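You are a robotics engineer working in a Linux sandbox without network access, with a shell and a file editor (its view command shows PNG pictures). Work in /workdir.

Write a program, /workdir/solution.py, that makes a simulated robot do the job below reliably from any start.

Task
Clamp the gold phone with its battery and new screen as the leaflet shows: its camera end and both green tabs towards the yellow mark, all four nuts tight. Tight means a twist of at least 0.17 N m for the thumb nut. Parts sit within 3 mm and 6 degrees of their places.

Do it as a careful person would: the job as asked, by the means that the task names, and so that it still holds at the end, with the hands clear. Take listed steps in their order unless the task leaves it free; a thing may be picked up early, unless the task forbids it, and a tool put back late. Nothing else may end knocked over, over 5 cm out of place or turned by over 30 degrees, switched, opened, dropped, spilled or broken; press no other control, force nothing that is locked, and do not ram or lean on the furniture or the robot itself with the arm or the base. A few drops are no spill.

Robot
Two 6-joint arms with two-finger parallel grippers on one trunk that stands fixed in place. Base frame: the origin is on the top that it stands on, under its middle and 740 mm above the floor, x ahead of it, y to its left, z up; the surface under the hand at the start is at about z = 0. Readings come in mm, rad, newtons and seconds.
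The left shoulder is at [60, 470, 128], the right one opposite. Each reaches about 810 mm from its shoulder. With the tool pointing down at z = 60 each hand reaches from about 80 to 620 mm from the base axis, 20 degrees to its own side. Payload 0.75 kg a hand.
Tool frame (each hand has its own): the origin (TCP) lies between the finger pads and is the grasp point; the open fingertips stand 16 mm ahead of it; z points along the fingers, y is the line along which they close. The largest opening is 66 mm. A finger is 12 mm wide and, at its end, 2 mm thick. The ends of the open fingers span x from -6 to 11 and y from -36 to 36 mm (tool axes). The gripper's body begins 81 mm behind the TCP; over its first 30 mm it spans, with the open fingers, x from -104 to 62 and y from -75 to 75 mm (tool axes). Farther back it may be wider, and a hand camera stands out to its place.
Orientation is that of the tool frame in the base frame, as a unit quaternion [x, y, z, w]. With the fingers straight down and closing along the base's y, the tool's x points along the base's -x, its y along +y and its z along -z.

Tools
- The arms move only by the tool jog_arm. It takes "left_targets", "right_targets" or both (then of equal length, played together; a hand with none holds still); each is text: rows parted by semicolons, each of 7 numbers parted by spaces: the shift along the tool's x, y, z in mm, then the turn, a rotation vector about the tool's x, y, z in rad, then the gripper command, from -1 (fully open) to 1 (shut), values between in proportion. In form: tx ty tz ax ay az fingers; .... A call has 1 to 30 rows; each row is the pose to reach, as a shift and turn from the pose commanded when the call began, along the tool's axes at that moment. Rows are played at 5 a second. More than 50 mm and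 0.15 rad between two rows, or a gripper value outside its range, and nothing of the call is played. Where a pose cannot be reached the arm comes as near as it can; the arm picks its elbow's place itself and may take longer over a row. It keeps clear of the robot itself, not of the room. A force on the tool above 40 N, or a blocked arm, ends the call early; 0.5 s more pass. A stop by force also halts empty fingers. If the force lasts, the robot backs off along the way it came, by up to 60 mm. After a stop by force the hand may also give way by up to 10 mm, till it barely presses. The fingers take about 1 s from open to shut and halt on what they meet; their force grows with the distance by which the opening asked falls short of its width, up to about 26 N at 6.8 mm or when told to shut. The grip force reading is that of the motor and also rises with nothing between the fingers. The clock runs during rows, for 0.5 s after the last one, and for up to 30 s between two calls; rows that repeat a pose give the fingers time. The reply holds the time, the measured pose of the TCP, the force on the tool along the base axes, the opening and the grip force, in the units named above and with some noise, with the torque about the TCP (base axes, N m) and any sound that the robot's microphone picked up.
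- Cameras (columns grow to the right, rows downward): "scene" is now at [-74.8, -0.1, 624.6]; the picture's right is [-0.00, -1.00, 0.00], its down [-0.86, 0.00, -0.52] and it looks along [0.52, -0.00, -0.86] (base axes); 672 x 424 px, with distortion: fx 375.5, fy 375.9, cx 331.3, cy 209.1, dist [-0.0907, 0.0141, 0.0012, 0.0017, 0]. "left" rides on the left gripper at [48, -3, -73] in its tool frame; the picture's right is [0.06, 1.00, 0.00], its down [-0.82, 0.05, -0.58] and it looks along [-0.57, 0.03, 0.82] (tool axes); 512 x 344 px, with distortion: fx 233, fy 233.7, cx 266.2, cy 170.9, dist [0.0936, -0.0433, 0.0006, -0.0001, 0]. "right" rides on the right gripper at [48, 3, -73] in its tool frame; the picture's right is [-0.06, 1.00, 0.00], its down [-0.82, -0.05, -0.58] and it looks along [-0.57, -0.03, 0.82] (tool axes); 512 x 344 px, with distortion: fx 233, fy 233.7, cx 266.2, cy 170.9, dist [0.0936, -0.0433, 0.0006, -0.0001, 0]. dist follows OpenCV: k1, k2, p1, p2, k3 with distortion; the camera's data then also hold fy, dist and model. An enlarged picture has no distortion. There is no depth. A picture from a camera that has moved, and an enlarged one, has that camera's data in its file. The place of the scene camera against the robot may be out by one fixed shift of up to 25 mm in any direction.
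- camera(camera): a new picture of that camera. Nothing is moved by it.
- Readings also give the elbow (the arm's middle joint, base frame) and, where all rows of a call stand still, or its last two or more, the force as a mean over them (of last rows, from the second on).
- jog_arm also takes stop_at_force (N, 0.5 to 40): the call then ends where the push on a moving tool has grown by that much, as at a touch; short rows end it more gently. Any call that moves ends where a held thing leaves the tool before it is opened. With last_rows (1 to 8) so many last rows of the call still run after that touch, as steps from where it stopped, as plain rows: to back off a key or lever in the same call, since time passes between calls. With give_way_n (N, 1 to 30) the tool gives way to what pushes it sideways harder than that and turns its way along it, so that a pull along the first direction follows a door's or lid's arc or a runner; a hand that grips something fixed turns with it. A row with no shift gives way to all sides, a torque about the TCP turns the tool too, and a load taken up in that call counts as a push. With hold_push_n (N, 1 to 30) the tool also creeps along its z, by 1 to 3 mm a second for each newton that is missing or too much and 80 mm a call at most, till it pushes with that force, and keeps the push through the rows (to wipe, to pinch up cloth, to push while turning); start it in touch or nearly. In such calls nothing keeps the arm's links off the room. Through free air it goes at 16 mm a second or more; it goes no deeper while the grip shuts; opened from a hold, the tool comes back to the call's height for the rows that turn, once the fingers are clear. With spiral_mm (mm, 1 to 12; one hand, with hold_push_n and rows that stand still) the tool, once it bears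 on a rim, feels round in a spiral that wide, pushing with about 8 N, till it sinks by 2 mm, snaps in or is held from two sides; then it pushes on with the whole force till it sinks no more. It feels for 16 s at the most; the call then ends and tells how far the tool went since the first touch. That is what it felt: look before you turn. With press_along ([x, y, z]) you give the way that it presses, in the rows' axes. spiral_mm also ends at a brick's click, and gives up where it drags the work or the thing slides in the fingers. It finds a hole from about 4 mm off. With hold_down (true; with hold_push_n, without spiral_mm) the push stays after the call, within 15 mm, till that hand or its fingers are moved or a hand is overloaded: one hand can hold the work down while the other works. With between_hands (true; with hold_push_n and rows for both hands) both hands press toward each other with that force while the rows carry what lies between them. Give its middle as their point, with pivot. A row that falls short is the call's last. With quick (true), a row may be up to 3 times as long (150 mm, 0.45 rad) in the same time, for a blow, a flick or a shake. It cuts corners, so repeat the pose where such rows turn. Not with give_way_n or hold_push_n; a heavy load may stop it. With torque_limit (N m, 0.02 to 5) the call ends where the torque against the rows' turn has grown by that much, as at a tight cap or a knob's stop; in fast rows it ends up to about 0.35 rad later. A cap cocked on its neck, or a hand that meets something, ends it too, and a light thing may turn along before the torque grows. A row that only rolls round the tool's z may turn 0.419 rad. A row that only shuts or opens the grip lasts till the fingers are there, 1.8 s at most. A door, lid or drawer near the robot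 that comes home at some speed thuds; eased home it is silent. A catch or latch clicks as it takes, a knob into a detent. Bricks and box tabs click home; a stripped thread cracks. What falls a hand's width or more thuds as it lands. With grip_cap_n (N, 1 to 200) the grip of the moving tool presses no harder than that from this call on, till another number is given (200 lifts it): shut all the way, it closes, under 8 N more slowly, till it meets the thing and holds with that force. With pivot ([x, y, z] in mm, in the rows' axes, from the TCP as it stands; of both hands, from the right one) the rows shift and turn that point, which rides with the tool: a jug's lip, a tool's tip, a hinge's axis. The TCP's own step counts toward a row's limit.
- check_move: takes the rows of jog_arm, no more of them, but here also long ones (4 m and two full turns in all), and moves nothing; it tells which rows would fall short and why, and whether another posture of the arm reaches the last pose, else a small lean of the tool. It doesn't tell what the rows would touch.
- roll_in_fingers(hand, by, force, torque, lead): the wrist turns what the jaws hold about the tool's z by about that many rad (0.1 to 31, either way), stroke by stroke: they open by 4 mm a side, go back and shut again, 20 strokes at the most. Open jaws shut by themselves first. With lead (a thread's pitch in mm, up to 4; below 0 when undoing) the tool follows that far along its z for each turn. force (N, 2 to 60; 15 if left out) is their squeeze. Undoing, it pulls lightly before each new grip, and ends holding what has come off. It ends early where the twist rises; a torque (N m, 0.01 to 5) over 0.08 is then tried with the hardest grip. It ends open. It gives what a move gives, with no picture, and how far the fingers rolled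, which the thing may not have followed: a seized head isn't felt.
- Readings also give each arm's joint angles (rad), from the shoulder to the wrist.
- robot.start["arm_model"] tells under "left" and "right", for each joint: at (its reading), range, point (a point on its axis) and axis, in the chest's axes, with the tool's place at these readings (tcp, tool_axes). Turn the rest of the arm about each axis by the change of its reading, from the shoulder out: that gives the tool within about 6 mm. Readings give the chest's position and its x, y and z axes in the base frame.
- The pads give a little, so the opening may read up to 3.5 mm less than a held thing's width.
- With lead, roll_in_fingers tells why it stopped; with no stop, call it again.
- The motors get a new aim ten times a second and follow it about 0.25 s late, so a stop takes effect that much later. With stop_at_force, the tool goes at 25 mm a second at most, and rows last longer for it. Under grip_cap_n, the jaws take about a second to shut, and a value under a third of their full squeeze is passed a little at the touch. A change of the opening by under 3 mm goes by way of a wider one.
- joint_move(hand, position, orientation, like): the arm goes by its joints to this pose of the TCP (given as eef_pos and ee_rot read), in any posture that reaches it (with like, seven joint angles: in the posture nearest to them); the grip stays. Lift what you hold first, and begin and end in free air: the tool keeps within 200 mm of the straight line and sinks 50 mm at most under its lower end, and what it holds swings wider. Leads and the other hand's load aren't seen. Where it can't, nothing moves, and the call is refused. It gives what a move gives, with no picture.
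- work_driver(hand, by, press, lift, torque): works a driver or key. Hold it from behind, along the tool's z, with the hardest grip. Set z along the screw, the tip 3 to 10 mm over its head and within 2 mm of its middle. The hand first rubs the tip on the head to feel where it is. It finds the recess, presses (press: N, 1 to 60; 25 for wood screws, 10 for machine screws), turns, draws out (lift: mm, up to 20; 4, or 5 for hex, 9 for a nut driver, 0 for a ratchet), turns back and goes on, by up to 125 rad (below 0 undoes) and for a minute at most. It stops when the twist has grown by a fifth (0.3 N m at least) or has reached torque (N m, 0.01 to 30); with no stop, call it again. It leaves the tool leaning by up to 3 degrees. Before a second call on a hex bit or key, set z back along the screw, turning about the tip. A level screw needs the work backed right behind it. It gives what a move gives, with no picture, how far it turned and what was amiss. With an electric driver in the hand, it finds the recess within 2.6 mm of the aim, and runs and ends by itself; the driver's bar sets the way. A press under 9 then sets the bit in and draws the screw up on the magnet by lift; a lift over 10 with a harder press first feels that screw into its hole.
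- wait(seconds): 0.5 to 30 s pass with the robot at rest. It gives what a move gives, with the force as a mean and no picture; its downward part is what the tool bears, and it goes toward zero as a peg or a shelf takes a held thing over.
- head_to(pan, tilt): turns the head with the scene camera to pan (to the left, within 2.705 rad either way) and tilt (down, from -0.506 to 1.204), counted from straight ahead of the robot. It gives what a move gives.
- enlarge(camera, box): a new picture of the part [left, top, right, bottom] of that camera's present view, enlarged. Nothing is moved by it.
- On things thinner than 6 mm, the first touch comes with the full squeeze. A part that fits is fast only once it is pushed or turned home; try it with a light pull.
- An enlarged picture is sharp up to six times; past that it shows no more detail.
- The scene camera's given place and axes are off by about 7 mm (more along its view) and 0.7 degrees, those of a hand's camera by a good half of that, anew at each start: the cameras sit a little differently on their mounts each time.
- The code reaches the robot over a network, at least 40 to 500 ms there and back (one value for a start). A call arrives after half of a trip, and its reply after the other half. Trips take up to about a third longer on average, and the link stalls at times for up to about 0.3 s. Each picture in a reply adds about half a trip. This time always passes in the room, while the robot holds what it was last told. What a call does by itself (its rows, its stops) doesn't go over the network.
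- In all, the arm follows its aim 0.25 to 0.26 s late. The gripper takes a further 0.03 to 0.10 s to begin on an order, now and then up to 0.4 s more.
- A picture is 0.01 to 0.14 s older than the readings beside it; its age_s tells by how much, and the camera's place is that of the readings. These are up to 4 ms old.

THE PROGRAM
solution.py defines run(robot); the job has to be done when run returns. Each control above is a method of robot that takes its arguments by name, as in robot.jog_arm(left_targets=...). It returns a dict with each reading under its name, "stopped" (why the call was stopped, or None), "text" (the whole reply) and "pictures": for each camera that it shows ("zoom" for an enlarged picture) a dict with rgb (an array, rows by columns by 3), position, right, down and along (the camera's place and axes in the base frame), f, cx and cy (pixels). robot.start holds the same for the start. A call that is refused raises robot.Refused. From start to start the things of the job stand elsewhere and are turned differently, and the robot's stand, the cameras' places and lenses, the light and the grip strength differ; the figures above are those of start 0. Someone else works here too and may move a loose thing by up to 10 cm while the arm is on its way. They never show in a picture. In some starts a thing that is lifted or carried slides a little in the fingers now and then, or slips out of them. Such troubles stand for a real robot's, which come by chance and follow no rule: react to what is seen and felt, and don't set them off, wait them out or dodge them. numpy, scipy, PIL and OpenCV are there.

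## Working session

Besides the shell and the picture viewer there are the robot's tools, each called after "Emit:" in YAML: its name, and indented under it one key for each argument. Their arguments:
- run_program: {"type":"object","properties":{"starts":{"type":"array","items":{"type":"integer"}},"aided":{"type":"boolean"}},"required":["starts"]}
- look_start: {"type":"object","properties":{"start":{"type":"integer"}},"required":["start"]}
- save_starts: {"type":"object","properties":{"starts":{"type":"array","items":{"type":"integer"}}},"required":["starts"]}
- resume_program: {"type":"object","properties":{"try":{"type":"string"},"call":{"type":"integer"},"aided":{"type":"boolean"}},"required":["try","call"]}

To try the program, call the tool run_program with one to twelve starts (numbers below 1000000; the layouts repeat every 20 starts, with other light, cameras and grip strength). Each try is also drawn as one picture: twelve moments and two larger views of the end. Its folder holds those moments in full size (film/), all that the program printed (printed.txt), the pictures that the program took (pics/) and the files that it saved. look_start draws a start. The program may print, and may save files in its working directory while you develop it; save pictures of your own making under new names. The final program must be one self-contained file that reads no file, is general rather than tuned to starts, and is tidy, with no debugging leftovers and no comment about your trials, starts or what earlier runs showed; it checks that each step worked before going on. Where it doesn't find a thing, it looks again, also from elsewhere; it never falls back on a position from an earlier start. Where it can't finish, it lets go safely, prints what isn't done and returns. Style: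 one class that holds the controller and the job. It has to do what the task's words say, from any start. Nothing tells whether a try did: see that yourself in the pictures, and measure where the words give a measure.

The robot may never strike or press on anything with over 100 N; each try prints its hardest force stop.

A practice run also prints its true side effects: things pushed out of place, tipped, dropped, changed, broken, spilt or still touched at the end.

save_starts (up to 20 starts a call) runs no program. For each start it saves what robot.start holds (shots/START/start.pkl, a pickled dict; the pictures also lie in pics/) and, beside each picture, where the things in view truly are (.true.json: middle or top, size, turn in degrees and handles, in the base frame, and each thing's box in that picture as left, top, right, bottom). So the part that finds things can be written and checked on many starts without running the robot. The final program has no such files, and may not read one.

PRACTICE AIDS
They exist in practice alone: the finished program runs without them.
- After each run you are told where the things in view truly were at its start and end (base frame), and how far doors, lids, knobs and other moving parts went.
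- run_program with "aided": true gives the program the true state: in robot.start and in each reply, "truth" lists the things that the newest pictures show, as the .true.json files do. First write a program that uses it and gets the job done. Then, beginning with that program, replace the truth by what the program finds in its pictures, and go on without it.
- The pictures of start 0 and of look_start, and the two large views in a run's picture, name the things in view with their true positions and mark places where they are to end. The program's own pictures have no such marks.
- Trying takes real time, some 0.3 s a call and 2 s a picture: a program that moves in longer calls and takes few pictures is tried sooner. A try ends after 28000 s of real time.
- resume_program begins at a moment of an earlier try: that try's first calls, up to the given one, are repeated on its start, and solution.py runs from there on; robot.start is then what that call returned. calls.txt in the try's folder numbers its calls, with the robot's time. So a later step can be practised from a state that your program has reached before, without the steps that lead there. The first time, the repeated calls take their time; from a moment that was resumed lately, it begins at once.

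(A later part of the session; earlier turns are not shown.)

```bash
cd /workdir && cat src/e_control.py
```

```text
# ---------------------------------------------------------------- the job

CELL, HOVER, STROKE = 3.0, 45.0, 5.5
HEAD_AIMS = ((0, 0.95), (0.35, 0.9), (-0.35, 0.9))
SEEK = [np.zeros(3)] * 2 + [turn @ (radius, 0, 0) for radius in (1.1, 2.2) for turn in turns(5)]


class Setback(Exception):
    """Something did not go as planned; the step is begun again from a new look."""


def pace(length):
    """The share of a way, this many full steps long, done at each row; it eases in and out."""
    rows = np.arange(int(np.ceil(length + 1.5)) if length > 0.05 else 1)
    speeds = np.minimum(1, np.minimum(rows + 0.6, rows[::-1] + 0.4) / 1.6)
    return np.cumsum(speeds) / speeds.sum()


def trimmed(T, shift):
    """The tool pose with its fingertips shifted; sideways by the wrist alone, which has the least play."""
    x, y, z = shift @ T[:3, :3]
    return T @ pose((0, 0, z - HAND_LENGTH), rot(np.array([-y, x, 0]) / (HAND_LENGTH + TIP))) @ pose((0, 0, HAND_LENGTH))


def steps_between(T, other, step):
    change = deviation(T, other)
    return max(np.linalg.norm(change[:3]) / step, np.linalg.norm(change[3:]) / 0.125)


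class ClampJob:
    def __init__(self, robot):
        self.robot, self.reading = robot, robot.start
        self.origin = np.eye(4)
        self.offsets = {hand: np.zeros(6) for hand in HANDS}
        self.mount = dict(CAMERA_MOUNT)
        self.command = {hand: self.joints(hand) for hand in HANDS}
        self.trim = np.zeros(3)
        self.opening = {hand: MAX_GAP for hand in HANDS}
        self.parked = set()
        self.clamp = np.eye(4)
        self.scene = self.table = self.hold = None
        self.sightings, self.furniture, self.board, self.parts = [], [], [], []

    # ------------------------------------------------------------ moving an arm

    def call(self, name, **arguments):
        reply = getattr(self.robot, name)(**arguments)
        if "left_eef_pos" in reply:
            self.reading = reply
        return reply

    def joints(self, hand):
        """The joint readings, refined by the finer reading of the tool's pose."""
        q = np.array(self.reading[f"{hand}_joint angles"], float)[[0, 1, 3, 4, 5, 6]]
        read = pose(self.reading[f"{hand}_eef_pos"], Rotation.from_quat(self.reading[f"{hand}_ee_rot"]).as_matrix())
        T, weight = forward(hand, q), np.repeat([10, 1500], 3)
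        slopes = np.array([deviation(T, forward(hand, q + nudge * 1e-5)) * weight for nudge in np.eye(6)]) / 1e-5
        return q + np.linalg.solve(slopes @ slopes.T + 1e6 * np.eye(6), slopes @ (deviation(T, read) * weight))

    def tool(self, hand, q=None):
        """Where the tool truly is, now or at these joint readings."""
        return self.origin @ forward(hand, (self.joints(hand) if q is None else q) + self.offsets[hand])

    def angles(self, hand, T):
        """The joint readings that put the tool at this pose; None if the arm can't take it."""
        q = solve_joints(hand, inverse(self.origin) @ T)
        if q is not None and (JOINT_LOW < q).all() and (q < JOINT_HIGH).all():
            return q - self.offsets[hand]
        return None

    def near(self, hand, T, reach=604.0):
        return self.origin @ within_reach(hand, inverse(self.origin) @ T, reach)

    def send(self, hand, commands, **options):
        """Play joint commands as rows; if the robot stops early, tell why."""
        rows, before = [], self.command[hand]
        for q in commands:
            count = int(steps_between(forward(hand, before), forward(hand, q), 41) / 1.17) + 1
            rows += list(np.linspace(before, q, count + 1)[1:])
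            before = q
        self.parked.discard(hand)
        for first in range(0, len(rows), 30):
            start, batch = inverse(forward(hand, self.command[hand])), rows[first:first + 30]
            grip = 1 - 2 * self.opening[hand] / MAX_GAP
            text = ";".join(" ".join(f"{value:.6f}" for value in (*untwist(start @ forward(hand, q)), grip))
                            for q in batch)
            self.command[hand] = batch[-1]
            stopped = self.call("jog_arm", **{f"{hand}_targets": text}, **options)["stopped"]
            if stopped:
                self.stay(hand)
                return stopped
        return None

    def stay(self, hand):
        """Command the arm to where it is, which after a stop is the only way to know its command."""
        q = self.joints(hand)
        self.joint_move(hand, q - sag_and_play(q)[0])

    def lead(self, hand, path, rest=True):
        """Lead the joints along a path of readings, commanding each ahead by its sag and play."""
        before, way, commands = self.joints(hand), np.zeros(6), []
        for q in path:
            moves = abs(q - before) > np.where(way == 0, (2.5e-3, 1e-3, 1e-3, 3e-4, 3e-4, 3e-3), 3e-4)
            way, before = np.where(moves, np.sign(q - before), way), np.where(moves, q, before)
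            sag, play = sag_and_play(before)
            commands.append(before - sag + way * play)
        pause = 1 if before[2] > 0.75 else 6  # a nearly straight arm is slow to arrive
        stopped = self.send(hand, commands + (commands[-1:] * pause + [before - sag]) * rest)
        if stopped:
            raise Setback(stopped)

    def straight(self, hand, start, target, step=36):
        change = deviation(start, target)
        return [self.angles(hand, self.near(hand, displaced(start, change * share)))
                for share in pace(steps_between(start, target, step))]

    def glide(self, hand, *targets, step=36, rest=True):
        """Move the tool in straight lines through the targets, by at most step mm a row."""
        poses = [self.tool(hand)] + [trimmed(target, self.trim) for target in targets]
        path = [q for start, end in zip(poses, poses[1:]) for q in self.straight(hand, start, end, step)]
        if any(q is None for q in path):
            raise Setback("a pose is out of reach")
        self.lead(hand, path, rest)

    def miss(self, hand, target):
        """How far the fingertips lie from where the target has them."""
        return apply(self.tool(hand), PAD) - apply(target, PAD)

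    def settle(self, hand, target, sideways, upright, tries=6):
        """Come down onto the target again and again, aiming better, until within these distances of it."""
        for attempt in range(tries):
            self.glide(hand, *[raised(target, 4)] * (attempt > 0), target, step=4)
            miss, patience = self.miss(hand, target), 1 + attempt / tries
            if np.hypot(*miss[:2]) < sideways * patience and abs(miss[2]) < upright * patience:
                return True
            self.trim = np.clip(self.trim - miss * (0.8 if attempt < 2 else 0.5), -6, 6)
        return False

    def set_fingers(self, hand, opening, **options):
        self.opening[hand] = min(opening, MAX_GAP)
        self.send(hand, [self.command[hand]] * 2, **options)

    def roll(self, hand, angle, step=0.41, **options):
        """Turn the last joint alone, clockwise as seen from behind; if the robot stops early, tell why."""
        grip = 1 - 2 * self.opening[hand] / MAX_GAP
        rows = [f"0 0 0 0 0 {angle * share:.5f} {grip:.5f}" for share in pace(abs(angle) / step)]
        self.command[hand] = self.command[hand] + SIDE[hand] * angle * np.eye(6)[5]
        return self.call("jog_arm", **{f"{hand}_targets": ";".join(rows)}, **options)["stopped"]

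    def joint_move(self, hand, q):
        T = forward(hand, q)
        self.call("joint_move", hand=hand, position=T[:3, 3].tolist(), like=np.insert(q, 2, 0).tolist(),
                  orientation=Rotation.from_matrix(T[:3, :3]).as_quat().tolist())
        self.command[hand] = q

    def hand_bodies(self, hand, T, opening=None):
        gap = self.reading[f"{hand}_finger_gap"] if opening is None else opening
        return [body(fingers(round(gap)), T), body(PALM, T)]

    def ground(self):
        """What a loose part may rest on."""
        return self.board + [body(CLAMP, self.clamp)] + [body(part.shape, part.pose) for part in self.parts if part.step]

    def obstacles(self, but=None):
        held = self.hold and self.hold.part
        return self.furniture + self.board + [body(CLAMP, self.clamp)] * bool(self.board and but is not self) + [
            body(part.shape, part.pose) for part in self.parts if part is not but and part is not held]

    def route(self, hand, target, margin):
        """A path to the target that rises, swings over what is in the way and comes down again."""
        start, obstacles = self.tool(hand), self.obstacles()

        def free(q):
            T = self.tool(hand, q)
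            moving = self.hand_bodies(hand, T)
            moving += [body(self.hold.part.shape, T @ self.hold.pose)] if self.hold else []
            return all(min(piece.low[2], clearance(piece, obstacles, margin)) >= margin for piece in moving)

        for rise, pull in product((0, 20, 45, 75, 110, 160), (0, 0.3, 0.6)):
            top = max(start[2, 3], target[2, 3]) + rise
            over = [self.near(hand, raised(T, top - T[2, 3]), 603) for T in (start, target)]
            ends = [self.angles(hand, T) for T in over]
            if any(q is None for q in ends):
                continue
            bend = pull * np.array([0, -1, 1, 0, 0, 0])
            curve = [ends[0] + (ends[1] - ends[0]) * t + bend * 4 * t * (1 - t) for t in np.linspace(0, 1, 25)]
            poses = [forward(hand, q) for q in curve]
            done = np.cumsum([0] + [steps_between(a, b, 36) + 1e-6 for a, b in zip(poses, poses[1:])])
            swing_over = [np.array([np.interp(share * done[-1], done, joint) for joint in np.transpose(curve)])
                          for share in pace(done[-1])]
            path = self.straight(hand, start, over[0]) + swing_over + self.straight(hand, over[1], target)
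            if all(q is not None for q in path) and all(free(q) for q in curve):
                return path
        return None

    def travel(self, hand, target, margin=14):
        other = HANDS[hand == "left"]
        if other not in self.parked:
            self.park(other)
        path, self.trim = self.route(hand, target, margin), np.zeros(3)
        if path is None:
            raise Setback("there is no free way")
        self.lead(hand, path)

    def park(self, hand):
        """Move a hand aside, out of the scene camera's and the other hand's way."""
        q = solve_joints(hand, pose(SHOULDER[hand] + (270, 0, 130), pointing_down()))
        path = self.route(hand, self.tool(hand, q), 25) if self.board else None
        if path is not None:
            self.lead(hand, path)
        self.joint_move(hand, q)
        self.parked.add(hand)

    def park_both(self):
        for hand in sorted(set(HANDS) - self.parked, key=lambda hand: self.tool(hand)[2, 3]):
            self.park(hand)

    # ------------------------------------------------------------ looking

    def look(self, camera, points=None, but=None):
        """A new picture, enlarged round the points if some are given."""
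        blockers = self.obstacles(but)
        if camera == "scene":
            place = self.scene.camera
        else:
            place = self.tool(camera) @ self.mount[camera]
            blockers += self.hand_bodies(camera, self.tool(camera))[:1]
            if self.hold and self.hold.part is not but:
                blockers.append(body(self.hold.part.shape, self.tool(camera) @ self.hold.pose))
        if points is not None:
            lens = self.scene if camera == "scene" else make_view(self.robot.start["pictures"][camera], place)
            pixels = project(lens, points).clip(0, lens.size - 1)
            low, high = pixels.min(0), pixels.max(0)
            half = lens.size / 2 * max(*((high - low) / lens.size), magnification(lens, points.mean(0)) / 4.5, 1 / 6)
            if half[0] < 0.4 * lens.size[0]:
                middle = np.clip((low + high) / 2, half + 1, lens.size - half - 2)
                box = np.r_[middle - half, middle + half].round().astype(int).tolist()
                return make_view(self.call("enlarge", camera=camera, box=box)["pictures"]["zoom"], place, blockers)
        return make_view(self.call("camera", camera=camera)["pictures"][camera], place, blockers)

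    def find_clamp(self, pan, tilt):
        """Turn the head and find the clamp, a dark plate on a light board; that gives the scene camera's pose.
        The first time it also sets the work frame."""
        self.call("head_to", pan=pan, tilt=tilt)
        picture = self.call("camera", camera="scene")["pictures"]["scene"]
        self.scene = view = make_view(picture, self.origin @ stated_pose(picture))
        if self.board:
            places, headings = [self.clamp[:3, 3]], [self.clamp[:3, :3]]
        else:
            grid, headings = level_grid(range(160, 650, 5), range(-400, 400, 5), PLATE_TOP), turns(120)
            brightness = sample(view.image.max(2), project(view, grid))
            darkness = cv2.blur(brightness, (64, 64)) - cv2.GaussianBlur(brightness, (0, 0), 10)
            places = [place * (1, 1, 0) for place, _ in peaks(darkness, grid, 90, 4)]
        for place in places:
            close = self.look("scene", place + block((-130, 130), (-130, 130), (0, 60)), self)
            trials = [pose(place, turn) for turn in headings]
            fit = locate(close, CLAMP, trials, 90 if self.board else 50, 4, (30, 30, 25, 0.02, 0.02, 0.1), 8)
            if fit.merit > 0.6:
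                if not self.board:
                    self.origin = inverse(flattened(fit.pose)) @ self.origin
                view.camera = self.clamp @ inverse(fit.pose) @ view.camera
                return True
        return False

    def find_furniture(self):
        """Locate the board under the clamp and the leaflet that leans behind it."""
        view, ahead = self.scene, self.origin[:3, :3]
        board = locate(view, BOARD, [pose(turn=rot_z(a * DEG)) for a in range(-9, 10, 3)], 24, 1.5,
                       (30, 30, 1, 0.002, 0.002, 0.05))
        trials = [pose(ahead @ (160, 0, 4), ahead @ rot_z((a - 90) * DEG) @ rot_x(60 * DEG)) for a in (-6, 0, 6)]
        leaflet = locate(view, LEAFLET, trials, 30, 1.5, (30, 30, 2, 0.05, 0.05, 0.1))
        self.board = [body(BOARD, flattened(board.pose))]
        self.furniture = [body(LEAFLET, leaflet.pose)] + [body(shape, self.origin) for shape in TRUNK]
        return board.score > 0.4

    def viewpoints(self, hand, count, distance=130):
        """Tool poses, as unlike as can be, from which the hand's camera sees the clamp."""
        obstacles, options = self.obstacles(), []
        for turn, lean, tip in product(turns(12), (-35, -10, 15, 35), (-25, 0, 25)):
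            T = pose((0, 0, 30), turn @ pointing_down(0, lean * DEG) @ rot_x(tip * DEG)) @ pose((25, 0, -distance))
            q = self.angles(hand, T)
            if (q is not None and q[2] > 0.5 and q[4] > 0.5 and abs(q[5]) < 2.4
                    and all(clearance(piece, obstacles, 45) >= 45 for piece in self.hand_bodies(hand, T))):
                options.append((T, q * (2, 2, 1.5, 1, 1, 0.6)))
        chosen = [min(options, key=lambda option: option[0][2, 2] + abs(option[1][5]))]
        while len(chosen) < count:
            chosen.append(max(options, key=lambda option: min(np.linalg.norm(option[1] - q) for _, q in chosen)))
        return [T for T, _ in chosen[:1] + sorted(chosen[1:], key=lambda option: option[1][5])]

    def note_sighting(self, hand, view, fit, on_clamp):
        spread = np.linalg.inv(fit.information + 1e-3 * np.eye(6))
        spread += np.diag([0.25 if on_clamp else 0.1] * 3 + [1.5e-3] * 3) ** 2
        self.sightings.append(Record(hand=hand, q=self.joints(hand), on_clamp=on_clamp, axes=fit.pose[:3, :3].T,
                                     seen=inverse(fit.pose) @ view.camera,
                                     weight=np.linalg.cholesky(np.linalg.inv(spread)).T))
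        self.solve_errors()

    def calibrate(self, hand):
        """Look at the clamp from several sides to find the arm's and its camera's errors. In the mean of
        these pictures only the fingers are sharp, which tells where they are against the camera."""
        seen, pictures = 0, []
        for T in self.viewpoints(hand, 7):
            self.travel(hand, T, 40)
            view = self.look(hand)
            view.blockers = self.hand_bodies(hand, self.tool(hand), MAX_GAP - 8)[:1]
            trials = [pose((0, 0, z), rot_z(a * DEG)) for z in (-20, 0, 20) for a in (-8, -4, 0, 4, 8)]
            fit = locate(view, CLAMP, trials, 40 if seen else 75, 4, (30, 30, 30, 0.1, 0.1, 0.1))
            pictures.append(view.image)
            if fit.score > 0.5:
                self.note_sighting(hand, view, fit, True)
                seen += 1
        view.image, view.camera, view.blockers, view.slopes = np.mean(pictures, axis=0), self.mount[hand], [], {}
        trials = [pose((0, 0, z), rot_z(a * DEG)) for z in range(-6, 7, 3) for a in (-2, 0, 2)]
        fit = locate(view, fingers(MAX_GAP), trials, 16, 1.5, (6, 6, 6, 0.005, 0.005, 0.03), 8)
        self.note_sighting(hand, view, fit, False)
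        return seen >= 4 and fit.score > 0.5

    def solve_errors(self):
        """Fit the base's place, the joints' offsets and the cameras' mounts to all sightings."""
        expected = np.r_[40, 40, 1.2, 0.04, ([0.02, 0.015, 0.015, 0.04, 0.04, 0.04] + [6] * 3 + [0.008] * 3) * 2]
        start = pose(self.origin[:3, 3] * (1, 1, 0), self.origin[:3, :3])

        def residuals(x):
            self.origin = start @ pose(x[:3], rot_z(x[3]))
            for hand, errors in zip(HANDS, x[4:].reshape(2, 12)):
                self.offsets[hand], self.mount[hand] = errors[:6], displaced(CAMERA_MOUNT[hand], errors[6:])
            rows = [x / expected]
            for s in self.sightings:
                camera = self.tool(s.hand, s.q) @ self.mount[s.hand] if s.on_clamp else self.mount[s.hand]
                rows.append(s.weight @ deviation(np.eye(4), s.seen @ inverse(camera), s.axes))
            return np.concatenate(rows)

        residuals(least_squares(residuals, np.zeros(len(expected)), x_scale=expected, loss="soft_l1", f_scale=2).x)
        self.furniture[1:] = [body(shape, self.origin) for shape in TRUNK]
```

```bash
cd /workdir && cat src/f_survey.py src/g_plan.py
```

```text
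    # ------------------------------------------------------------ finding the parts

    def rested(self, shape, T, eye, gap=0.0):
        """The pose slid along the line of sight until the part is this far above what is under it."""
        ground = self.ground()
        for _ in range(3):
            ray = apply(T, shape.middle) - eye
            T = pose(ray / ray[2] * (30 + gap - height_above(apply(raised(T, 30), shape.points), ground))) @ T
        return T

    def identify(self, view, shape, place, headings):
        """The best fit of a part that stands or leans, in any of its ways, at about this place."""
        scale, eye, small = magnification(view, place), view.camera[:3, 3], shape.radius < 30
        stances = [(stance, 0.02 if small else 0.1, 0.03 * (k > 0)) for k, stance in enumerate(shape.stances)]
        stances += ([(rot_x(a * DEG), 0.3, 0.1) for a in (25, 55, -25, 150)] if small else
                    [(rot(np.array(lean) * DEG), 0.1, 0) for lean in ((9, 0, 0), (-9, 0, 0), (0, 12, 0), (0, -12, 0))])
        fits = []
        for stance, tilt, doubt in stances:
            middle = apply(self.rested(shape, pose(place, stance) @ pose(-shape.middle), eye, shape.riser),
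                           shape.middle)
            trials = [pose(middle, rot_z(heading) @ stance) @ pose(-shape.middle)
                      for heading in ([0] if shape.round and abs(stance[2, 2]) > 0.99 else headings)]
            fit = locate(view, shape, trials, 16 * scale, max(2, scale),
                         (20, 20, 2 if small else 6, tilt, tilt, 0.2))
            resting = self.rested(shape, fit.pose, eye, shape.riser)
            fit = fit_shape([view], shape, resting, (3, 2), (9, 9, 0.5, tilt, tilt, 0.2))
            fit.merit -= doubt
            fits.append(fit)
            if fit.merit > 0.7:
                break
        return max(fits, key=lambda fit: fit.merit)

    def chart(self, camera):
        """A new picture with a grid of places on the table in it and its pixels' colours."""
        view = self.look(camera)
        board = block(range(-130, 130, 8), range(-390, 390, 8), [9.5])
        board = board[inside(view, project(view, board)) & ~hidden(board, view.camera[:3, 3], view.blockers, 0.7)]
        grey = np.median(sample(view.rgb, project(view, board[None]))[0], axis=0)
        places = level_grid(np.arange(-500, 500, CELL), np.arange(-720, 720, CELL), 15)
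        pixels, features = project(view, places), colour_features(view.rgb, grey)
        if self.table is None:
            blue = np.linalg.norm((sample(features, pixels) - TABLE_BLUE) * (1, 1, 0.3), axis=-1) < 0.13
            blue = cv2.morphologyEx(np.uint8(blue & inside(view, pixels)), cv2.MORPH_OPEN, np.ones((9, 9)))
            self.table = cv2.fillConvexPoly(np.zeros_like(blue), cv2.convexHull(cv2.findNonZero(blue)), 1) > 0
        return Record(camera=camera, view=view, grey=grey, places=places, pixels=pixels, features=features)

    def search(self, chart, kind, thorough):
        """Look closely at the patches of a part's colour that nothing known explains, till enough are found.
        A thorough search takes in the top of what is already in the clamp."""
        shape, doubtful = KINDS[kind], []
        alike, untried = likeness(chart.features, shape.colour), self.table & inside(chart.view, chart.pixels)

        def accept(fit):
            self.parts.append(Record(kind=kind, shape=shape, pose=fit.pose, step=None, done=False, mishaps=0))

        while self.missing(kind) and len(doubtful) < 5:
            known = [body(part.shape, part.pose) for part in self.parts
                     if not (thorough and part.step and part.kind != kind)]
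            free = 1 - cv2.dilate(silhouettes(chart.view, self.furniture + known), np.ones((3, 3)))
            cell, heading = best_patch(sample(alike * free, chart.pixels) * untried, shape.patch, CELL)
            place, reach = chart.places[cell], shape.radius + 16
            headings = np.arange(0, 360, 10 if shape.radius < 30 else 4) * DEG
            if max(shape.patch) > 30:
                headings = headings[abs(np.sin(headings - heading)) < 0.3]
            close = self.look(chart.camera, place + block((-reach, reach), (-reach, reach), (-15, 15)))
            fit = self.identify(close, shape, place, headings)
            fit.merit *= 0.12 < colour_share(close, chart.grey, shape, fit.pose) < 1.3 and not self.taken(shape, fit.pose)
            if fit.merit > 0.58:
                accept(fit)
            else:
                untried &= np.linalg.norm(chart.places - place, axis=-1) > min(shape.patch) + 6
                doubtful.append(fit)
        for fit in sorted(doubtful, key=lambda fit: -fit.merit):
            if self.missing(kind) and fit.merit > 0.45 and not self.taken(shape, fit.pose):
                accept(fit)

    def missing(self, kind):
        return sum(step.kind == kind for step in STEPS) - sum(part.kind == kind for part in self.parts)

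    def taken(self, shape, T):
        """Whether a known part already accounts for what was seen there."""
        return any(np.linalg.norm(apply(part.pose, part.shape.middle) - apply(T, shape.middle))
                   < (12 if part.shape is shape else 6) for part in self.parts)

    def find_missing(self, chart, thorough):
        for kind in sorted(KINDS, key=lambda kind: -max(KINDS[kind].patch)):
            self.search(chart, kind, thorough)
        return len(self.parts) == len(STEPS)

    def survey(self):
        """With the hands aside, check that all is where it was and find what is not: first with the head's
        camera, then over the clamp with a hand's, then with the head turned to either side."""
        self.park_both()
        chart = self.chart("scene")
        self.parts = [part for part in self.parts if part.step or still_there(chart, part)]
        if self.find_missing(chart, False):
            return
        for hand in HANDS:
            self.opening[hand] = MAX_GAP
            for T in self.viewpoints(hand, 2, 190):
                self.travel(hand, T, 40)
                if self.find_missing(self.chart(hand), True):
                    return
        self.park_both()
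        for pan, tilt in HEAD_AIMS[::-1]:
            if self.find_clamp(pan, tilt) and len(self.parts) < len(STEPS):
                self.find_missing(self.chart("scene"), True)

    # ------------------------------------------------------------ planning

    def strain(self, hand, T, rise):
        """How awkward it is for the arm to come down to this tool pose from so far above it."""
        if T[2, 2] > -0.55 or abs(T[2, 1]) > 0.4:
            return np.inf
        low, q = self.angles(hand, T), self.angles(hand, raised(T, rise))
        if low is None or q is None or q[2] < 0.42:
            return np.inf
        excess = np.maximum([0.9 - q[2], 0.7 - q[4], q[4] - 1.9, abs(q[5]) - 2.4], 0)
        return excess ** 2 @ (4, 6, 10, 4) + 0.02 * abs(q[5]) + 7 * (1 + T[2, 2])

    def crowding(self, hand, T, opening, obstacles):
        """How near the hand comes to things on its way down to this tool pose."""
        cost = 0.0
        for height, needed, wanted in ((0, 0.3, 0.3), (4, 1.5, 4.5), (14, 2, 6), (30, 2, 6)):
            for piece, more in zip(self.hand_bodies(hand, raised(T, height), opening), (0, 8)):
                room = min(piece.low[2], clearance(piece, obstacles, wanted + 2 * more))
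                if room < needed + more:
                    return np.inf
                cost += 0.15 * max(wanted + 2 * more - room, 0) / (1 + more / 2)
        return cost

    def reaching(self, shape, T, obstacles, rise, slits):
        """A function that gives, for a hand and a grip, the best way to a part at this pose: its cost,
        the part's spin and the fingers' opening (slits: how much wider than the part, the best first)."""
        @lru_cache(None)
        def best(hand, index):
            grip, result = shape.grips[index], Record(cost=np.inf)
            strains = [self.strain(hand, T @ spin @ grip.pose, rise) for spin in shape.spins]
            for k, (rank, slit) in product(np.argsort(strains), enumerate(slits)):
                cost, spin, opening = strains[k] + 0.6 * rank, shape.spins[k], min(grip.width + slit, MAX_GAP)
                if cost < result.cost - 0.05:
                    cost += self.crowding(hand, T @ spin @ grip.pose, opening, obstacles)
                    if cost < result.cost:
                        result = Record(cost=cost, spin=spin, opening=opening)
            return result
        return best

    def cheapest(self, shape, start, end):
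        """The best hand and grip to take a part in one of these ways and set it down in one of those."""
        result = Record(cost=np.inf)
        for hand, (index, grip) in product(HANDS, enumerate(shape.grips)):
            if grip.cost + start(hand, index).cost < result.cost:
                cost = grip.cost + start(hand, index).cost + end(hand, index).cost
                if cost < result.cost:
                    result = Record(cost=cost, hand=hand, grip=grip, take=start(hand, index), leave=end(hand, index))
        return result

    def free_places(self, part):
        """Bare patches of table or board, with room for this part, that both hands reach."""
        shape, places, obstacles = part.shape, [], self.obstacles(part)
        things = [other for other in obstacles if other is not self.board[0]]
        for place in apply(self.origin, block(range(130, 340, 15), range(-120, 121, 20), [0])):
            disc = place * (1, 1, 0) + prism(circle(shape.radius + 10, count=8), 60, 60)
            heights = [60 - height_above(point[None], self.board) for point in disc[::2]]
            patch = body(make_shape([post(shape.radius, 0, 30, place[:2])]))
            room = clearance(patch, things, 45)
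            if np.ptp(heights) < 1 and room > 18:
                reach = max(np.linalg.norm((apply(self.origin, SHOULDER[hand]) - place)[:2]) for hand in HANDS)
                places.append((max(reach, 520) - 3 * room, place * (1, 1, 0) + UP * max(heights[0], 0)))
        chosen = []
        for _, place in sorted(places, key=lambda option: option[0]):
            if all(np.linalg.norm(place - other) > 50 for other in chosen):
                chosen.append(place)
        return chosen[:3]

    def plan(self, step):
        """The best move that brings a loose part to the step's seat or, failing that, nearer to it."""
        shape, moves, loose = KINDS[step.kind], [], self.loose(step.kind)
        starts = [self.reaching(shape, part.pose, self.obstacles(part), 25, (12, 7)) for part in loose]
        seat = self.reaching(shape, raised(self.clamp @ step.seat, step.drop), self.obstacles(), step.entry + 5, (6,))

        def consider(move, part, penalty, goal=None, rest=None):
            move.cost += penalty + part.mishaps
            move.part, move.goal, move.rest = part, goal, rest
            moves.append(move)

        def best():
            return min(moves, key=lambda move: move.cost, default=Record(cost=np.inf))

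        for part, start in zip(loose, starts):
            consider(self.cheapest(shape, start, seat), part, 0)
        for stance, (part, start), tip in product(shape.stances, zip(loose, starts), TIPS):
            upright, rise, tipped = stance[2, 2] > 0.5, stance[2, 2] - part.pose[2, 2], tip[2, 2] < 1
            penalty = 3 + 2 * tipped + (0 if upright else 12 if rise > 0.5 else 20)
            if best().cost < penalty + 0.5 or rise < (0.5 if tipped else -0.3):
                continue
            obstacles = self.obstacles(part)
            for place in self.free_places(part):
                for heading in turns(1 if shape.round and upright and not tipped else 12):
                    goal, rest = (standing(shape, place, heading @ turn @ stance) for turn in (tip, np.eye(3)))
                    move = self.cheapest(shape, start, self.reaching(shape, goal, obstacles, 25, (10,)))
                    if upright and move.cost + penalty < best().cost:
                        move.cost += self.cheapest(shape, self.reaching(shape, rest, obstacles, 25, (12,)), seat).cost
                    consider(move, part, penalty, goal, rest)
                if best().cost < penalty + 3:
                    break
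        if best().cost == np.inf:
            self.forget(*loose)
            raise Setback(f"no {step.kind} is found within reach")
        return best()
```

```bash
cd /workdir && cat src/h_job.py src/wrap.py src/exp6.py sub.py dev.py
```

```text
    # ------------------------------------------------------------ handling a part

    def loose(self, kind):
        return [part for part in self.parts if part.kind == kind and not part.step]

    def forget(self, *parts):
        self.parts = [other for other in self.parts if all(other is not part for part in parts)]

    def sight(self, hand, part, doubt, slack, axes=np.eye(3), either_way=False):
        """Fit a part, which may lie so many mm from where it is thought to, to a picture from the hand."""
        shape, room = part.shape, body(part.shape, part.pose)
        view = self.look(hand, block(*zip(room.low - doubt, room.high + doubt)), part)
        scale = magnification(view, apply(part.pose, shape.middle))
        reaches = (3 * scale // 2, 4, 3, 2, 2)
        fit = fit_shape([view], shape, part.pose, reaches, slack, axes=axes)
        if doubt > 5:
            axis = axes[:, np.argmax(slack[3:])] * max(slack[3:])
            trials = [displaced(part.pose, np.r_[0, 0, 0, axis * k]) for k in np.linspace(-1.5, 1.5, 7)]
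            found = locate(view, shape, trials, doubt * scale, max(2, scale), slack, axes=axes)
            fit = found if found.score > fit.score + 0.04 else fit
        if either_way:
            twin = fit_shape([view], shape, fit.pose @ shape.twin, reaches, slack, axes=axes)
            fit = twin if twin.merit > fit.merit + 0.12 else fit
        return fit

    def sight_clamp(self, hand):
        """Locate the clamp afresh from where the hand is; that also takes up what is left of the arm's errors."""
        view = self.look(hand, but=self)
        fit = fit_shape([view], CLAMP, self.clamp, (5, 3, 2, 1.5), (1.5, 1.5, 0.7, 0.003, 0.003, 0.01))
        if fit.score < 0.45:
            found = locate(view, CLAMP, [self.clamp], 30, 2, (8, 8, 2, 0.003, 0.003, 0.04))
            fit = max(fit, found, key=lambda fit: fit.score)
        if fit.score < 0.35:
            raise Setback("the clamp can't be made out")
        self.move_clamp(fit.pose)

    def move_clamp(self, T):
        for part in self.parts:
            if part.step:
                part.pose = T @ inverse(self.clamp) @ part.pose
        self.clamp = T

    def holds(self, hand, width):
        return -4.5 < self.reading[f"{hand}_finger_gap"] - width < 2.5

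    def check_hold(self, hand):
        """See how the part sits in the fingers now."""
        hold, tool = self.hold, self.tool(hand)
        if not self.holds(hand, hold.width):
            raise Setback(f"the {hold.part.kind} has slipped")
        hold.part.pose = tool @ hold.pose
        fit = self.sight(hand, hold.part, 8, (2, 0.7, 2, 0.02, 0.15, 0.02), tool[:3, :3])
        if fit.score < 0.35:
            raise Setback(f"the {hold.part.kind} can't be made out in the fingers")
        hold.part.pose, hold.pose = fit.pose, inverse(tool) @ fit.pose

    def rise(self, hand):
        self.trim = np.zeros(3)
        self.glide(hand, self.near(hand, raised(self.tool(hand), HOVER)), step=12)

    def inspect(self, move):
        """Look at a loose part from above; False if what is seen calls for a new plan."""
        hand, part, grip = move.hand, move.part, move.grip.pose
        part.pose, self.opening[hand] = part.pose @ move.take.spin, move.take.opening
        planned = part.pose @ grip
        self.travel(hand, self.near(hand, raised(planned, HOVER)))
        slack = (8, 8, 1.5 if part.shape.radius < 30 else 5, 0.08, 0.08, 0.1)
        fit = self.sight(hand, part, 16, slack, either_way=True)
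        if fit.score < 0.45:
            self.forget(part)
            raise Setback(f"the {part.kind} is not where it was")
        part.pose, target = fit.pose, fit.pose @ grip
        cost = self.strain(hand, target, 25) + self.crowding(hand, target, move.take.opening, self.obstacles(part))
        return cost < move.take.cost + 2 and steps_between(planned, target, 4) < 2.5

    def pick(self, move):
        hand, part, grip = move.hand, move.part, move.grip
        target = part.pose @ grip.pose
        self.glide(hand, self.near(hand, raised(target, 25)), raised(target, 5), step=12, rest=False)
        self.settle(hand, target, 1.3, 0.8)
        self.set_fingers(hand, 0, grip_cap_n=part.shape.force)
        if not self.holds(hand, grip.width):
            self.set_fingers(hand, move.take.opening)
            self.forget(part)
            raise Setback(f"the fingers do not meet the {part.kind} as they should")
        tool = self.tool(hand)
        self.hold = Record(hand=hand, part=part, width=grip.width, source=part.pose, taken=tool,
                           pose=inverse(tool) @ part.pose)
        self.hold.pose[1, 3] -= apply(self.hold.pose @ grip.pose, PAD)[1]
        self.glide(hand, raised(target, 25), step=10, rest=False)

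    def release(self, hand, opening):
        part = self.hold.part
        part.pose, self.hold = self.tool(hand) @ self.hold.pose, None
        self.set_fingers(hand, opening)
        self.rise(hand)

    def set_down(self, hand, goal, tool, opening):
        """Put the held part at its goal; if it has turned too far in the fingers, as low from this tool pose."""
        self.travel(hand, self.near(hand, raised(tool, 25)))
        with suppress(Setback):
            self.check_hold(hand)
        points, target = self.hold.part.shape.points, goal @ inverse(self.hold.pose)
        if self.strain(hand, target, 5) == np.inf:
            target = raised(tool, apply(goal, points)[:, 2].min() - apply(tool @ self.hold.pose, points)[:, 2].min())
        self.glide(hand, raised(target, 5), step=10, rest=False)
        self.glide(hand, raised(target, -0.7), step=3)
        self.release(hand, opening)

    def sink(self, hand, target, height):
        """Lower the tool to this height over the target; False if something holds it up."""
        self.glide(hand, raised(target, height), step=3)
        return self.miss(hand, target)[2] < height + 2.9

    def insert(self, hand, step, spin):
        """Feed the held part into its seat; each time that it catches, draw back and aim a little aside."""
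        seat, points = self.clamp @ step.seat @ spin, self.hold.part.shape.points
        first = max(step.entry - 5, step.drop - 1)
        for aside in SEEK:
            target = pose(aside) @ seat @ inverse(self.hold.pose)
            self.settle(hand, raised(target, step.entry + 2.5), 0.5, 1.0, 4)
            free = self.sink(hand, target, first)
            self.check_hold(hand)
            if free and (apply(self.hold.part.pose, points) - apply(seat, points))[:, 2].max() < first + 3.2:
                target = raised(target, (seat @ inverse(self.hold.pose) - target)[2, 3])
                for height in np.linspace(first, step.drop - 1, int(np.ceil((first - step.drop + 1) / 9)) + 1)[1:]:
                    if not self.sink(hand, target, height):
                        break
                if self.miss(hand, target)[2] < step.drop + 4:
                    return
            self.glide(hand, raised(target, step.entry + 4), step=6, rest=False)
        raise Setback(f"the {step.kind} does not go in")

    def seat(self, move, step):
        """Carry the held part to the clamp, put it in and check how it sits."""
        hand, part, spin = move.hand, move.part, move.leave.spin

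        def tool(spin):
            return self.clamp @ step.seat @ spin @ inverse(self.hold.pose)

        self.travel(hand, self.near(hand, raised(tool(spin), step.entry + 14)))
        self.check_hold(hand)
        if self.angles(hand, raised(tool(spin), step.entry + 3)) is None or self.angles(hand, tool(spin)) is None:
            raise Setback(f"the {step.kind} has turned too far in the fingers")
        self.sight_clamp(hand)
        self.insert(hand, step, spin)
        self.release(hand, move.leave.opening)
        part.pose = raised(self.clamp @ step.seat @ spin, step.lead_in)
        fit = self.sight(hand, part, 5, (0.8, 0.8, 2, 0.04, 0.04, 0.04), either_way=True)
        part.pose = fit.pose
        if fit.score < 0.35:
            self.forget(part)
        if not self.seated(step):
            raise Setback(f"the {step.kind} does not sit as it should")

    def seated(self, step):
        """The part that belongs to the step, if any; one that was last seen at the step's seat counts."""
        for part in self.parts:
            if part.step is step:
                return part
        shape = KINDS[step.kind]
        for part, spin in product(self.loose(step.kind), shape.spins):
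            seat = raised(self.clamp @ step.seat @ spin, step.lead_in)
            middle = apply(part.pose, shape.middle) - apply(seat, shape.middle)
            heights = (apply(part.pose, shape.points) - apply(seat, shape.points))[:, 2]
            turn = np.linalg.norm(deviation(seat, part.pose)[3:])
            if np.hypot(*middle[:2]) < 2.5 and heights.max() < 3 and turn < (0.2 if shape.round else 0.07):
                part.pose, part.step, part.done = seat, step, not step.lead_in
                return part
        return None

    # ------------------------------------------------------------ turning a nut

    def nut_grip(self, hand, nut):
        """The tool's pose on a nut, with the wrist wound back; it leans only if the stud is far away."""
        T = pose(nut.pose[:3, 3] + UP * (TIP + 3.5), pointing_down())
        pull = (self.near(hand, T, 596) - T)[:3, 3]
        T[:3, :3] = swing(UP, UP * HAND_LENGTH + pull) @ T[:3, :3]
        q = solve_joints(hand, inverse(self.origin) @ T)
        return T @ pose(turn=rot_z(-STROKE / 2 - SIDE[hand] * q[5]))

    def sight_nut(self, hand, nut):
        fit = self.sight(hand, nut, 6, (0.5, 0.5, 4, 0.02, 0.02, 0.02))
        if fit.score < 0.4:
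            self.forget(nut)
            raise Setback("the thumb nut is not on its stud")
        nut.pose = pose(fit.pose[:3, 3])

    # ------------------------------------------------------------ the job

    def get_ready(self):
        self.park_both()
        if not any(self.find_clamp(pan, tilt) and self.find_furniture() for pan, tilt in HEAD_AIMS):
            raise Setback("the clamp is not found")
        for hand in HANDS:
            if not (self.calibrate(hand) or self.calibrate(hand)):
                raise Setback(f"the {hand} hand's camera does not make out the clamp")
        self.survey()

    def let_go(self):
        """Put back what is held."""
        hold = self.hold
        if hold and self.reading[f"{hold.hand}_finger_gap"] > 2.5:
            hold.part.mishaps += 1
            self.set_down(hold.hand, hold.source, hold.taken, hold.width + 10)
        elif hold:
            self.hold = None
            self.forget(hold.part)

    def advance(self, step):
        """Make one move towards a step's end."""
        part = self.seated(step)
        if part is None:
            move = self.plan(step)
            if self.inspect(move) and not self.seated(step):
                self.pick(move)
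                if move.goal is None:
                    self.seat(move, step)
                else:
                    goal = move.goal @ move.leave.spin
                    self.set_down(move.hand, goal, goal @ inverse(self.hold.pose), move.leave.opening)
                    move.part.pose = move.rest
        elif not part.done:
            self.tighten(part)

    def carry_out(self, step, tries=16):
        upset = False
        for _ in range(tries):
            try:
                if upset:
                    self.let_go()
                    self.survey()
                    upset = False
                self.advance(step)
            except (Setback, self.robot.Refused) as setback:
                print(f"Trying again: {setback}.")
                upset = True
            if any(part.step is step and part.done for part in self.parts):
                return
        raise Setback(f"the {step.kind} could not be placed")

    def run(self):
        try:
            self.get_ready()
            for step in STEPS:
                self.carry_out(step)
        except Setback as setback:
            print(f"Not done: {setback}.")


def run(robot):
    ClampJob(robot).run()


# ======== dev wrapper
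import pickle, time, traceback, base64, zlib
np.set_printoptions(precision=2, suppress=True, linewidth=250)
T00=time.time(); import os
DEV=open('dev.txt','w')
class Logged:
    def __init__(s, robot):
        s.r=robot; s.start=robot.start; s.Refused=robot.Refused; s.f=open('log.pkl','wb'); s.n=0; s.put(('start',{},robot.start))
    def put(s,e):
        r={k:v for k,v in e[2].items() if k!='pictures'}; r['pictures']={k:{a:b for a,b in p.items() if a!='rgb'} for k,p in e[2].get('pictures',{}).items()}
        pickle.dump((e[0],e[1],r),s.f); s.f.flush()
    def __getattr__(s,name):
        def f(**k):
            try: r=getattr(s.r,name)(**k)
            except s.Refused as e:
                s.n+=1; s.put((name,k,{'refused':str(e)})); note(None,'REFUSED',name,e); raise
            s.n+=1; s.put((name,k,r))
            if r.get('stopped'): note(None,'STOPPED',s.n,r['stopped'])
            return r
        return f
def note(j,*a):
    print(*([f"[{j.robot.n} {j.reading['time_s']:.0f}s {(time.time()-T00)/60:.1f}m]"] if j else []),*[round(float(x),2) if isinstance(x,(float,np.floating)) else x for x in a],file=DEV,flush=True)
def dv(a,b,axes=np.eye(3)): d=deviation(a,b,axes); return np.r_[d[:3],np.degrees(d[3:])].round(1)
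def after(name,fn,before=lambda *a,**k:None):
    old=getattr(ClampJob,name)
    def new(j,*a,**k):
        b=before(j,*a,**k)
        try: r=old(j,*a,**k)
        except Setback as e:
            if not getattr(e,'told',0): e.told=1; note(j,'SETBACK in',name,e)
            raise
        fn(j,b,r,*a,**k); return r
    setattr(ClampJob,name,new)
def dump(j):
    d={k:v for k,v in vars(j).items() if k not in('robot','reading','scene','parts','hold','furniture','board')}
    d['parts']=[dict(vars(p),shape=None,step=[s is p.step for s in STEPS].index(True) if p.step else None) for p in j.parts]
    d['hold']=j.hold and dict(vars(j.hold),part=[p is j.hold.part for p in j.parts].index(True))
    d['scene']={k:v for k,v in vars(j.scene).items() if k in('camera','size','centre','focal','distortion')}; d['furniture']=j.furniture[:1]; d['board']=j.board
    return d
def restore(j,d):
    d=dict(d); d['parts']=[Record(**dict(p,shape=KINDS[p['kind']],step=None if p['step'] is None else STEPS[p['step']])) for p in d['parts']]
    d['hold']=d['hold'] and Record(**dict(d['hold'],part=d['parts'][d['hold']['part']])); d['scene']=Record(**d['scene'])
    d['furniture']=d['furniture']+[body(s,d['origin']) for s in TRUNK]; vars(j).update(d)
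STATES=open('states.pkl','wb'); FITS=open('fits.pkl','wb')
def keep(j,*a): pickle.dump((j.robot.n,dump(j)),STATES); STATES.flush()
def lean(T): return round(float(np.degrees(np.arccos(-T[2,2]))))
def fitnote(j,T0,fit,hand,part,doubt,slack,axes=np.eye(3),**k):
    note(j,'  sight',part.kind,'score',fit.score,'n',round(fit.count),dv(T0,fit.pose,axes)); pickle.dump((j.robot.n,part.kind,T0,fit.pose,j.tool(hand)@j.mount[hand],j.tool(hand),j.reading[hand+'_finger_gap'],bool(j.hold),fit.score),FITS); FITS.flush()
after('plan',lambda j,b,m,step:note(j,'PLAN',[s is step for s in STEPS].index(True),step.kind,m.hand,'cost',m.cost,'at',apply(inverse(j.origin),m.part.pose[:3,3]).round(),'tilt',180-lean(m.part.pose),'lean',lean(m.part.pose@m.take.spin@m.grip.pose),lean(m.grip.pose),'seat' if m.goal is None else apply(inverse(j.origin),m.goal[:3,3]).round()),keep)
after('sight',fitnote,lambda j,h,p,*a,**k:p.pose)
after('sight_clamp',lambda j,b,r,h:note(j,'  clamp',dv(np.eye(4),j.clamp)))
after('settle',lambda j,b,r,h,T,*a:note(j,'  settle',r,j.robot.n-b,'miss',j.miss(h,T),'trim',j.trim),lambda j,*a:j.robot.n)
after('sink',lambda j,b,r,h,T,z:note(j,'  sink',r,z,'miss',j.miss(h,raised(T,z)),'F',j.reading[h+'_wrist_force']))
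after('set_fingers',lambda j,b,r,h,o,**k:note(j,'  fingers',o,'gap',j.reading[h+'_finger_gap'],'force',j.reading[h+'_gripper_force']))
after('survey',lambda j,b,r:note(j,'SURVEY',len(j.parts)))
after('calibrate',lambda j,b,r,h:note(j,'CAL',h,r,len(j.sightings),np.degrees(j.offsets[h]),dv(CAMERA_MOUNT[h],j.mount[h]),inverse(j.origin)[:3,3]))
for _n in ('pick','seat','set_down','insert','advance','let_go'): after(_n,lambda *a,**k:None)
def run(robot):
    j=ClampJob(Logged(robot))
    try: main(j)
    except Exception: note(j,traceback.format_exc()); print('CRASH',traceback.format_exc()[-300:])
    note(j,'END'); keep(j)
def main(j): j.run()
START=int(os.getcwd().split('start')[-1])
class Cap(BaseException): pass
def tq(j,h): return round(j.reading[h+'_torque'][2],3)
def tighten(j,nut):
    hand=min(HANDS,key=lambda h:np.linalg.norm(apply(j.origin,SHOULDER[h])-nut.pose[:3,3]))
    j.opening[hand]=40
    j.travel(hand,j.near(hand,raised(j.nut_grip(hand,nut),25))); j.sight_clamp(hand)
    for stroke in range(13):
        j.sight_nut(hand,nut); target=j.nut_grip(hand,nut)
        j.settle(hand,target,1.2,1.5,3)
        j.set_fingers(hand,0,grip_cap_n=15 if START==5 else 200)
        if stroke==0: j.glide(hand,raised(j.tool(hand),-1.5),step=3)
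        q0=j.joints(hand)[5]; t0=tq(j,hand); z0=j.tool(hand)[2,3]
        stopped=j.roll(hand,STROKE,torque_limit=0.15)
        note(j,'STROKE',hand,'nut z',nut.pose[2,3],'turned',abs(j.joints(hand)[5]-q0),'tq',t0,tq(j,hand),'F',j.reading[hand+'_wrist_force'],'dz',j.tool(hand)[2,3]-z0,'q',j.joints(hand),stopped)
        if stopped:
            note(j,[l for l in j.reading['text'].split('\n') if not l.startswith(('left_','right_','chest','head','time'))])
            if abs(j.joints(hand)[5]-q0)<3.5:
                j.set_fingers(hand,0,grip_cap_n=200); out=[]
                for k in range(14):
                    j.roll(hand,0.1); out.append((round(abs(j.joints(hand)[5]-q0),2),tq(j,hand)))
                    if 'sound' in j.reading['text']: note(j,j.reading['text'][-200:])
                    if abs(tq(j,hand))>(0.45 if START==5 else 9): break
                note(j,'CURVE',[(float(a),b) for a,b in out]); nut.done=abs(out[-1][1])>.25
        j.opening[hand]=40; j.roll(hand,0); j.roll(hand,0)
        if stopped: j.stay(hand)
        back=-(SIDE[hand]*j.joints(hand)[5]+STROKE/2)
        j.roll(hand,back)
        if nut.done: break
    j.sight_nut(hand,nut); note(j,'NUT END',nut.pose[2,3]); j.rise(hand); nut.done=True
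ClampJob.tighten=tighten
def capped(j,*a):
    if j.reading['time_s']>CAP: raise Cap()
after('advance',lambda *a:None,capped)
CAP=720
def main(j):
    try:
        j.get_ready()
        for k in {5:[10,12,16,13,18],7:[11,14,17,15,19]}.get(START,range(20)): j.carry_out(STEPS[k],8)
    except Cap: pass
    except Setback as e: note(j,'GAVE UP',e)
def sub(f,*pairs):
    f='/workdir/src/'+f; s=open(f).read()
    for a,b in zip(pairs[::2],pairs[1::2]):
        assert a in s,(f,a); s=s.replace(a,b)
    open(f,'w').write(s)
def between(f,a,b,new):
    f='/workdir/src/'+f; s=open(f).read(); i=s.index(a); k=s.index(b,i) if b else len(s); open(f,'w').write(s[:i]+new+s[k:])
import sys, json, glob, pickle
from PIL import Image
import os,time
os.system('cat /workdir/src/[a-h]_*.py > /workdir/tmp/final.py')
exec(compile(open('/workdir/tmp/final.py').read(),'/workdir/tmp/final.py','exec'))
np.set_printoptions(precision=2,suppress=True,linewidth=200)
def loadpic(f):
    p=json.load(open(f[:-4]+'.json')); p['rgb']=np.array(Image.open(f).convert('RGB')); return p
def load(f):
    p=loadpic(f); return make_view(p,stated_pose(p))
def draw(v,items,s=1,reach=2,crop=None):
    im=cv2.resize(v.rgb.clip(0,255).astype(np.uint8),None,fx=s,fy=s,interpolation=cv2.INTER_CUBIC)
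    for shape,T in items:
        E=visible_edges(v,shape,T)
        if len(E)==0: continue
        tg,n,w=match_edges(v,E,T,reach); px=project(v,apply(T,E[:,:3])); r=((tg-px)*n).sum(1)
        for p,ri,wi in zip(px,r,w): cv2.circle(im,tuple(int(round(x)) for x in (p+.5)*s-.5),1 if s>1 else 0,(0,255,0) if abs(ri)<1 and wi>.3 else (255,0,0),-1)
    return im
def grid(ims,cols,out='tmp/a.png'):
    h=max(i.shape[0] for i in ims); w=max(i.shape[1] for i in ims); rows=(len(ims)+cols-1)//cols
    m=np.zeros((h*rows,w*cols,3),np.uint8)
    for k,i in enumerate(ims): m[k//cols*h:k//cols*h+i.shape[0],k%cols*w:k%cols*w+i.shape[1]]=i
    Image.fromarray(m).save(out)
def geofit(maker,G,data,keys,reaches=(5,4,3,2.5,2,2)):
    from scipy.spatial import cKDTree
    G=dict(G)
    for reach in reaches:
        A=np.eye(len(keys))*1.0; B=np.zeros(len(keys))
        for d in data:
            kw=d[3] if len(d)>3 else {}
            sh=maker(**G,**kw); shp=[maker(**dict(G,**{k:G[k]+1e-3}),**kw) for k in keys]
            v=d[0]; T=d[1]=fit_shape([v],sh,d[1],(reach,reach),d[2]).pose
            E=visible_edges(v,sh,T); tg,n,w=match_edges(v,E,T,reach); px=project(v,apply(T,E[:,:3])); r=((tg-px)*n).sum(1); W=w/(1+(r/(.4*reach))**2)**2
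            Jg=[]
            for s in shp:
                E2=visible_edges(v,s,T); dd,i=cKDTree(E2[:,:6]).query(E[:,:6])
                Jg.append(np.where(dd<.01,((project(v,apply(T,E2[i,:3]))-px)*n).sum(1)*1e3,0))
            Jg=np.array(Jg).T
            J=np.stack([((project(v,apply(displaced(T,u*1e-3),E[:,:3]))-px)*n).sum(1)*1e3 for u in np.eye(6)],1)
            Jg=Jg-J@np.linalg.solve((J.T*W)@J+np.diag(1/np.square(d[2])),(J.T*W)@Jg)
            A+=(Jg.T*W)@Jg; B+=(Jg.T*W)@r
        for k,dx in zip(keys,np.linalg.solve(A,B)): G[k]+=dx
    print({k:round(float(G[k]),2) for k in keys})
    return G

def readlog(d):
    L=[]; f=open(d+'/log.pkl','rb')
    while True:
        try: L.append(pickle.load(f))
        except EOFError: break
    fs=[x for x in sorted(glob.glob(d+'/pics/*.png'),key=lambda x:int(x.split('/')[-1].split('_')[0])) if not x.split('/')[-1].startswith('000_')]; k=0
    for n,a,r in L:
        for c,p in r.get('pictures',{}).items():
            if n=='start': p['file']=d+f'/pics/000_{c}.png'
            elif k<len(fs): p['file']=fs[k]; k+=1
    return L
def withrgb(r):
    r=dict(r); r['pictures']={c:dict(p,rgb=np.array(Image.open(p['file']).convert('RGB'))) for c,p in r.get('pictures',{}).items()}; return r
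class EndOfLog(BaseException): pass
class Replay:
    class Refused(Exception): pass
    def __init__(s,d): s.L=readlog(d); s.start=withrgb(s.L[0][2]); s.n=0
    def __getattr__(s,name):
        def f(**k):
            s.n+=1
            if s.n>=len(s.L) or s.L[s.n][0]!=name: raise EndOfLog(s.n,name)
            if 'refused' in s.L[s.n][2]: raise s.Refused(s.L[s.n][2]['refused'])
            return withrgb(s.L[s.n][2])
        return f
def readall(f):
    f=open(f,'rb'); L=[]
    while True:
        try: L.append(pickle.load(f))
        except EOFError: return L
def picture(L,n): return list(withrgb(L[n][2])['pictures'].values())[0]
def showfits(d,ns,cols=3,s=1,extra=[]):
    L=readlog(d); ims=[]
    for n,kind,T0,T,cam,tool,gap,held,score in readall(d+'/fits.pkl'):
        if n in ns:
            v=make_view(picture(L,n),cam,[body(fingers(round(gap)),tool)]); im=draw(v,[(KINDS[kind],T)]+extra,2); cv2.putText(im,f'{n} {score:.2f}',(4,24),0,.9,(255,255,0),2); ims.append(cv2.resize(im,None,fx=s/2,fy=s/2,interpolation=cv2.INTER_AREA))
    grid(ims,cols)
def startkey(n): return tuple(pickle.load(open(f'shots/{n}/start.pkl','rb'))['right_eef_pos'])
def restore(j,d):
    d=dict(d); d['parts']=[Record(**dict(p,shape=KINDS[p['kind']],step=None if p['step'] is None else STEPS[p['step']])) for p in d['parts']]
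    d['hold']=d['hold'] and Record(**dict(d['hold'],part=d['parts'][d['hold']['part']])); d['scene']=Record(**d['scene'])
    d['furniture']=d['furniture']+[body(s,d['origin']) for s in TRUNK]; vars(j).update(d)
def job(d,n=None,L=None):
    L=L or readlog(d); S=readall(d+'/states.pkl'); s=[s for s in S if n is None or s[0]<=n][-1]
    j=ClampJob(Record(start=withrgb(L[0][2]))); restore(j,s[1]); j.reading=[r for _,_,r in L[:(n or s[0])+1] if 'left_eef_pos' in r][-1]; return j
def deg(x): return (np.array(x)*[1,1,1,57.3,57.3,57.3]).round(2)
```

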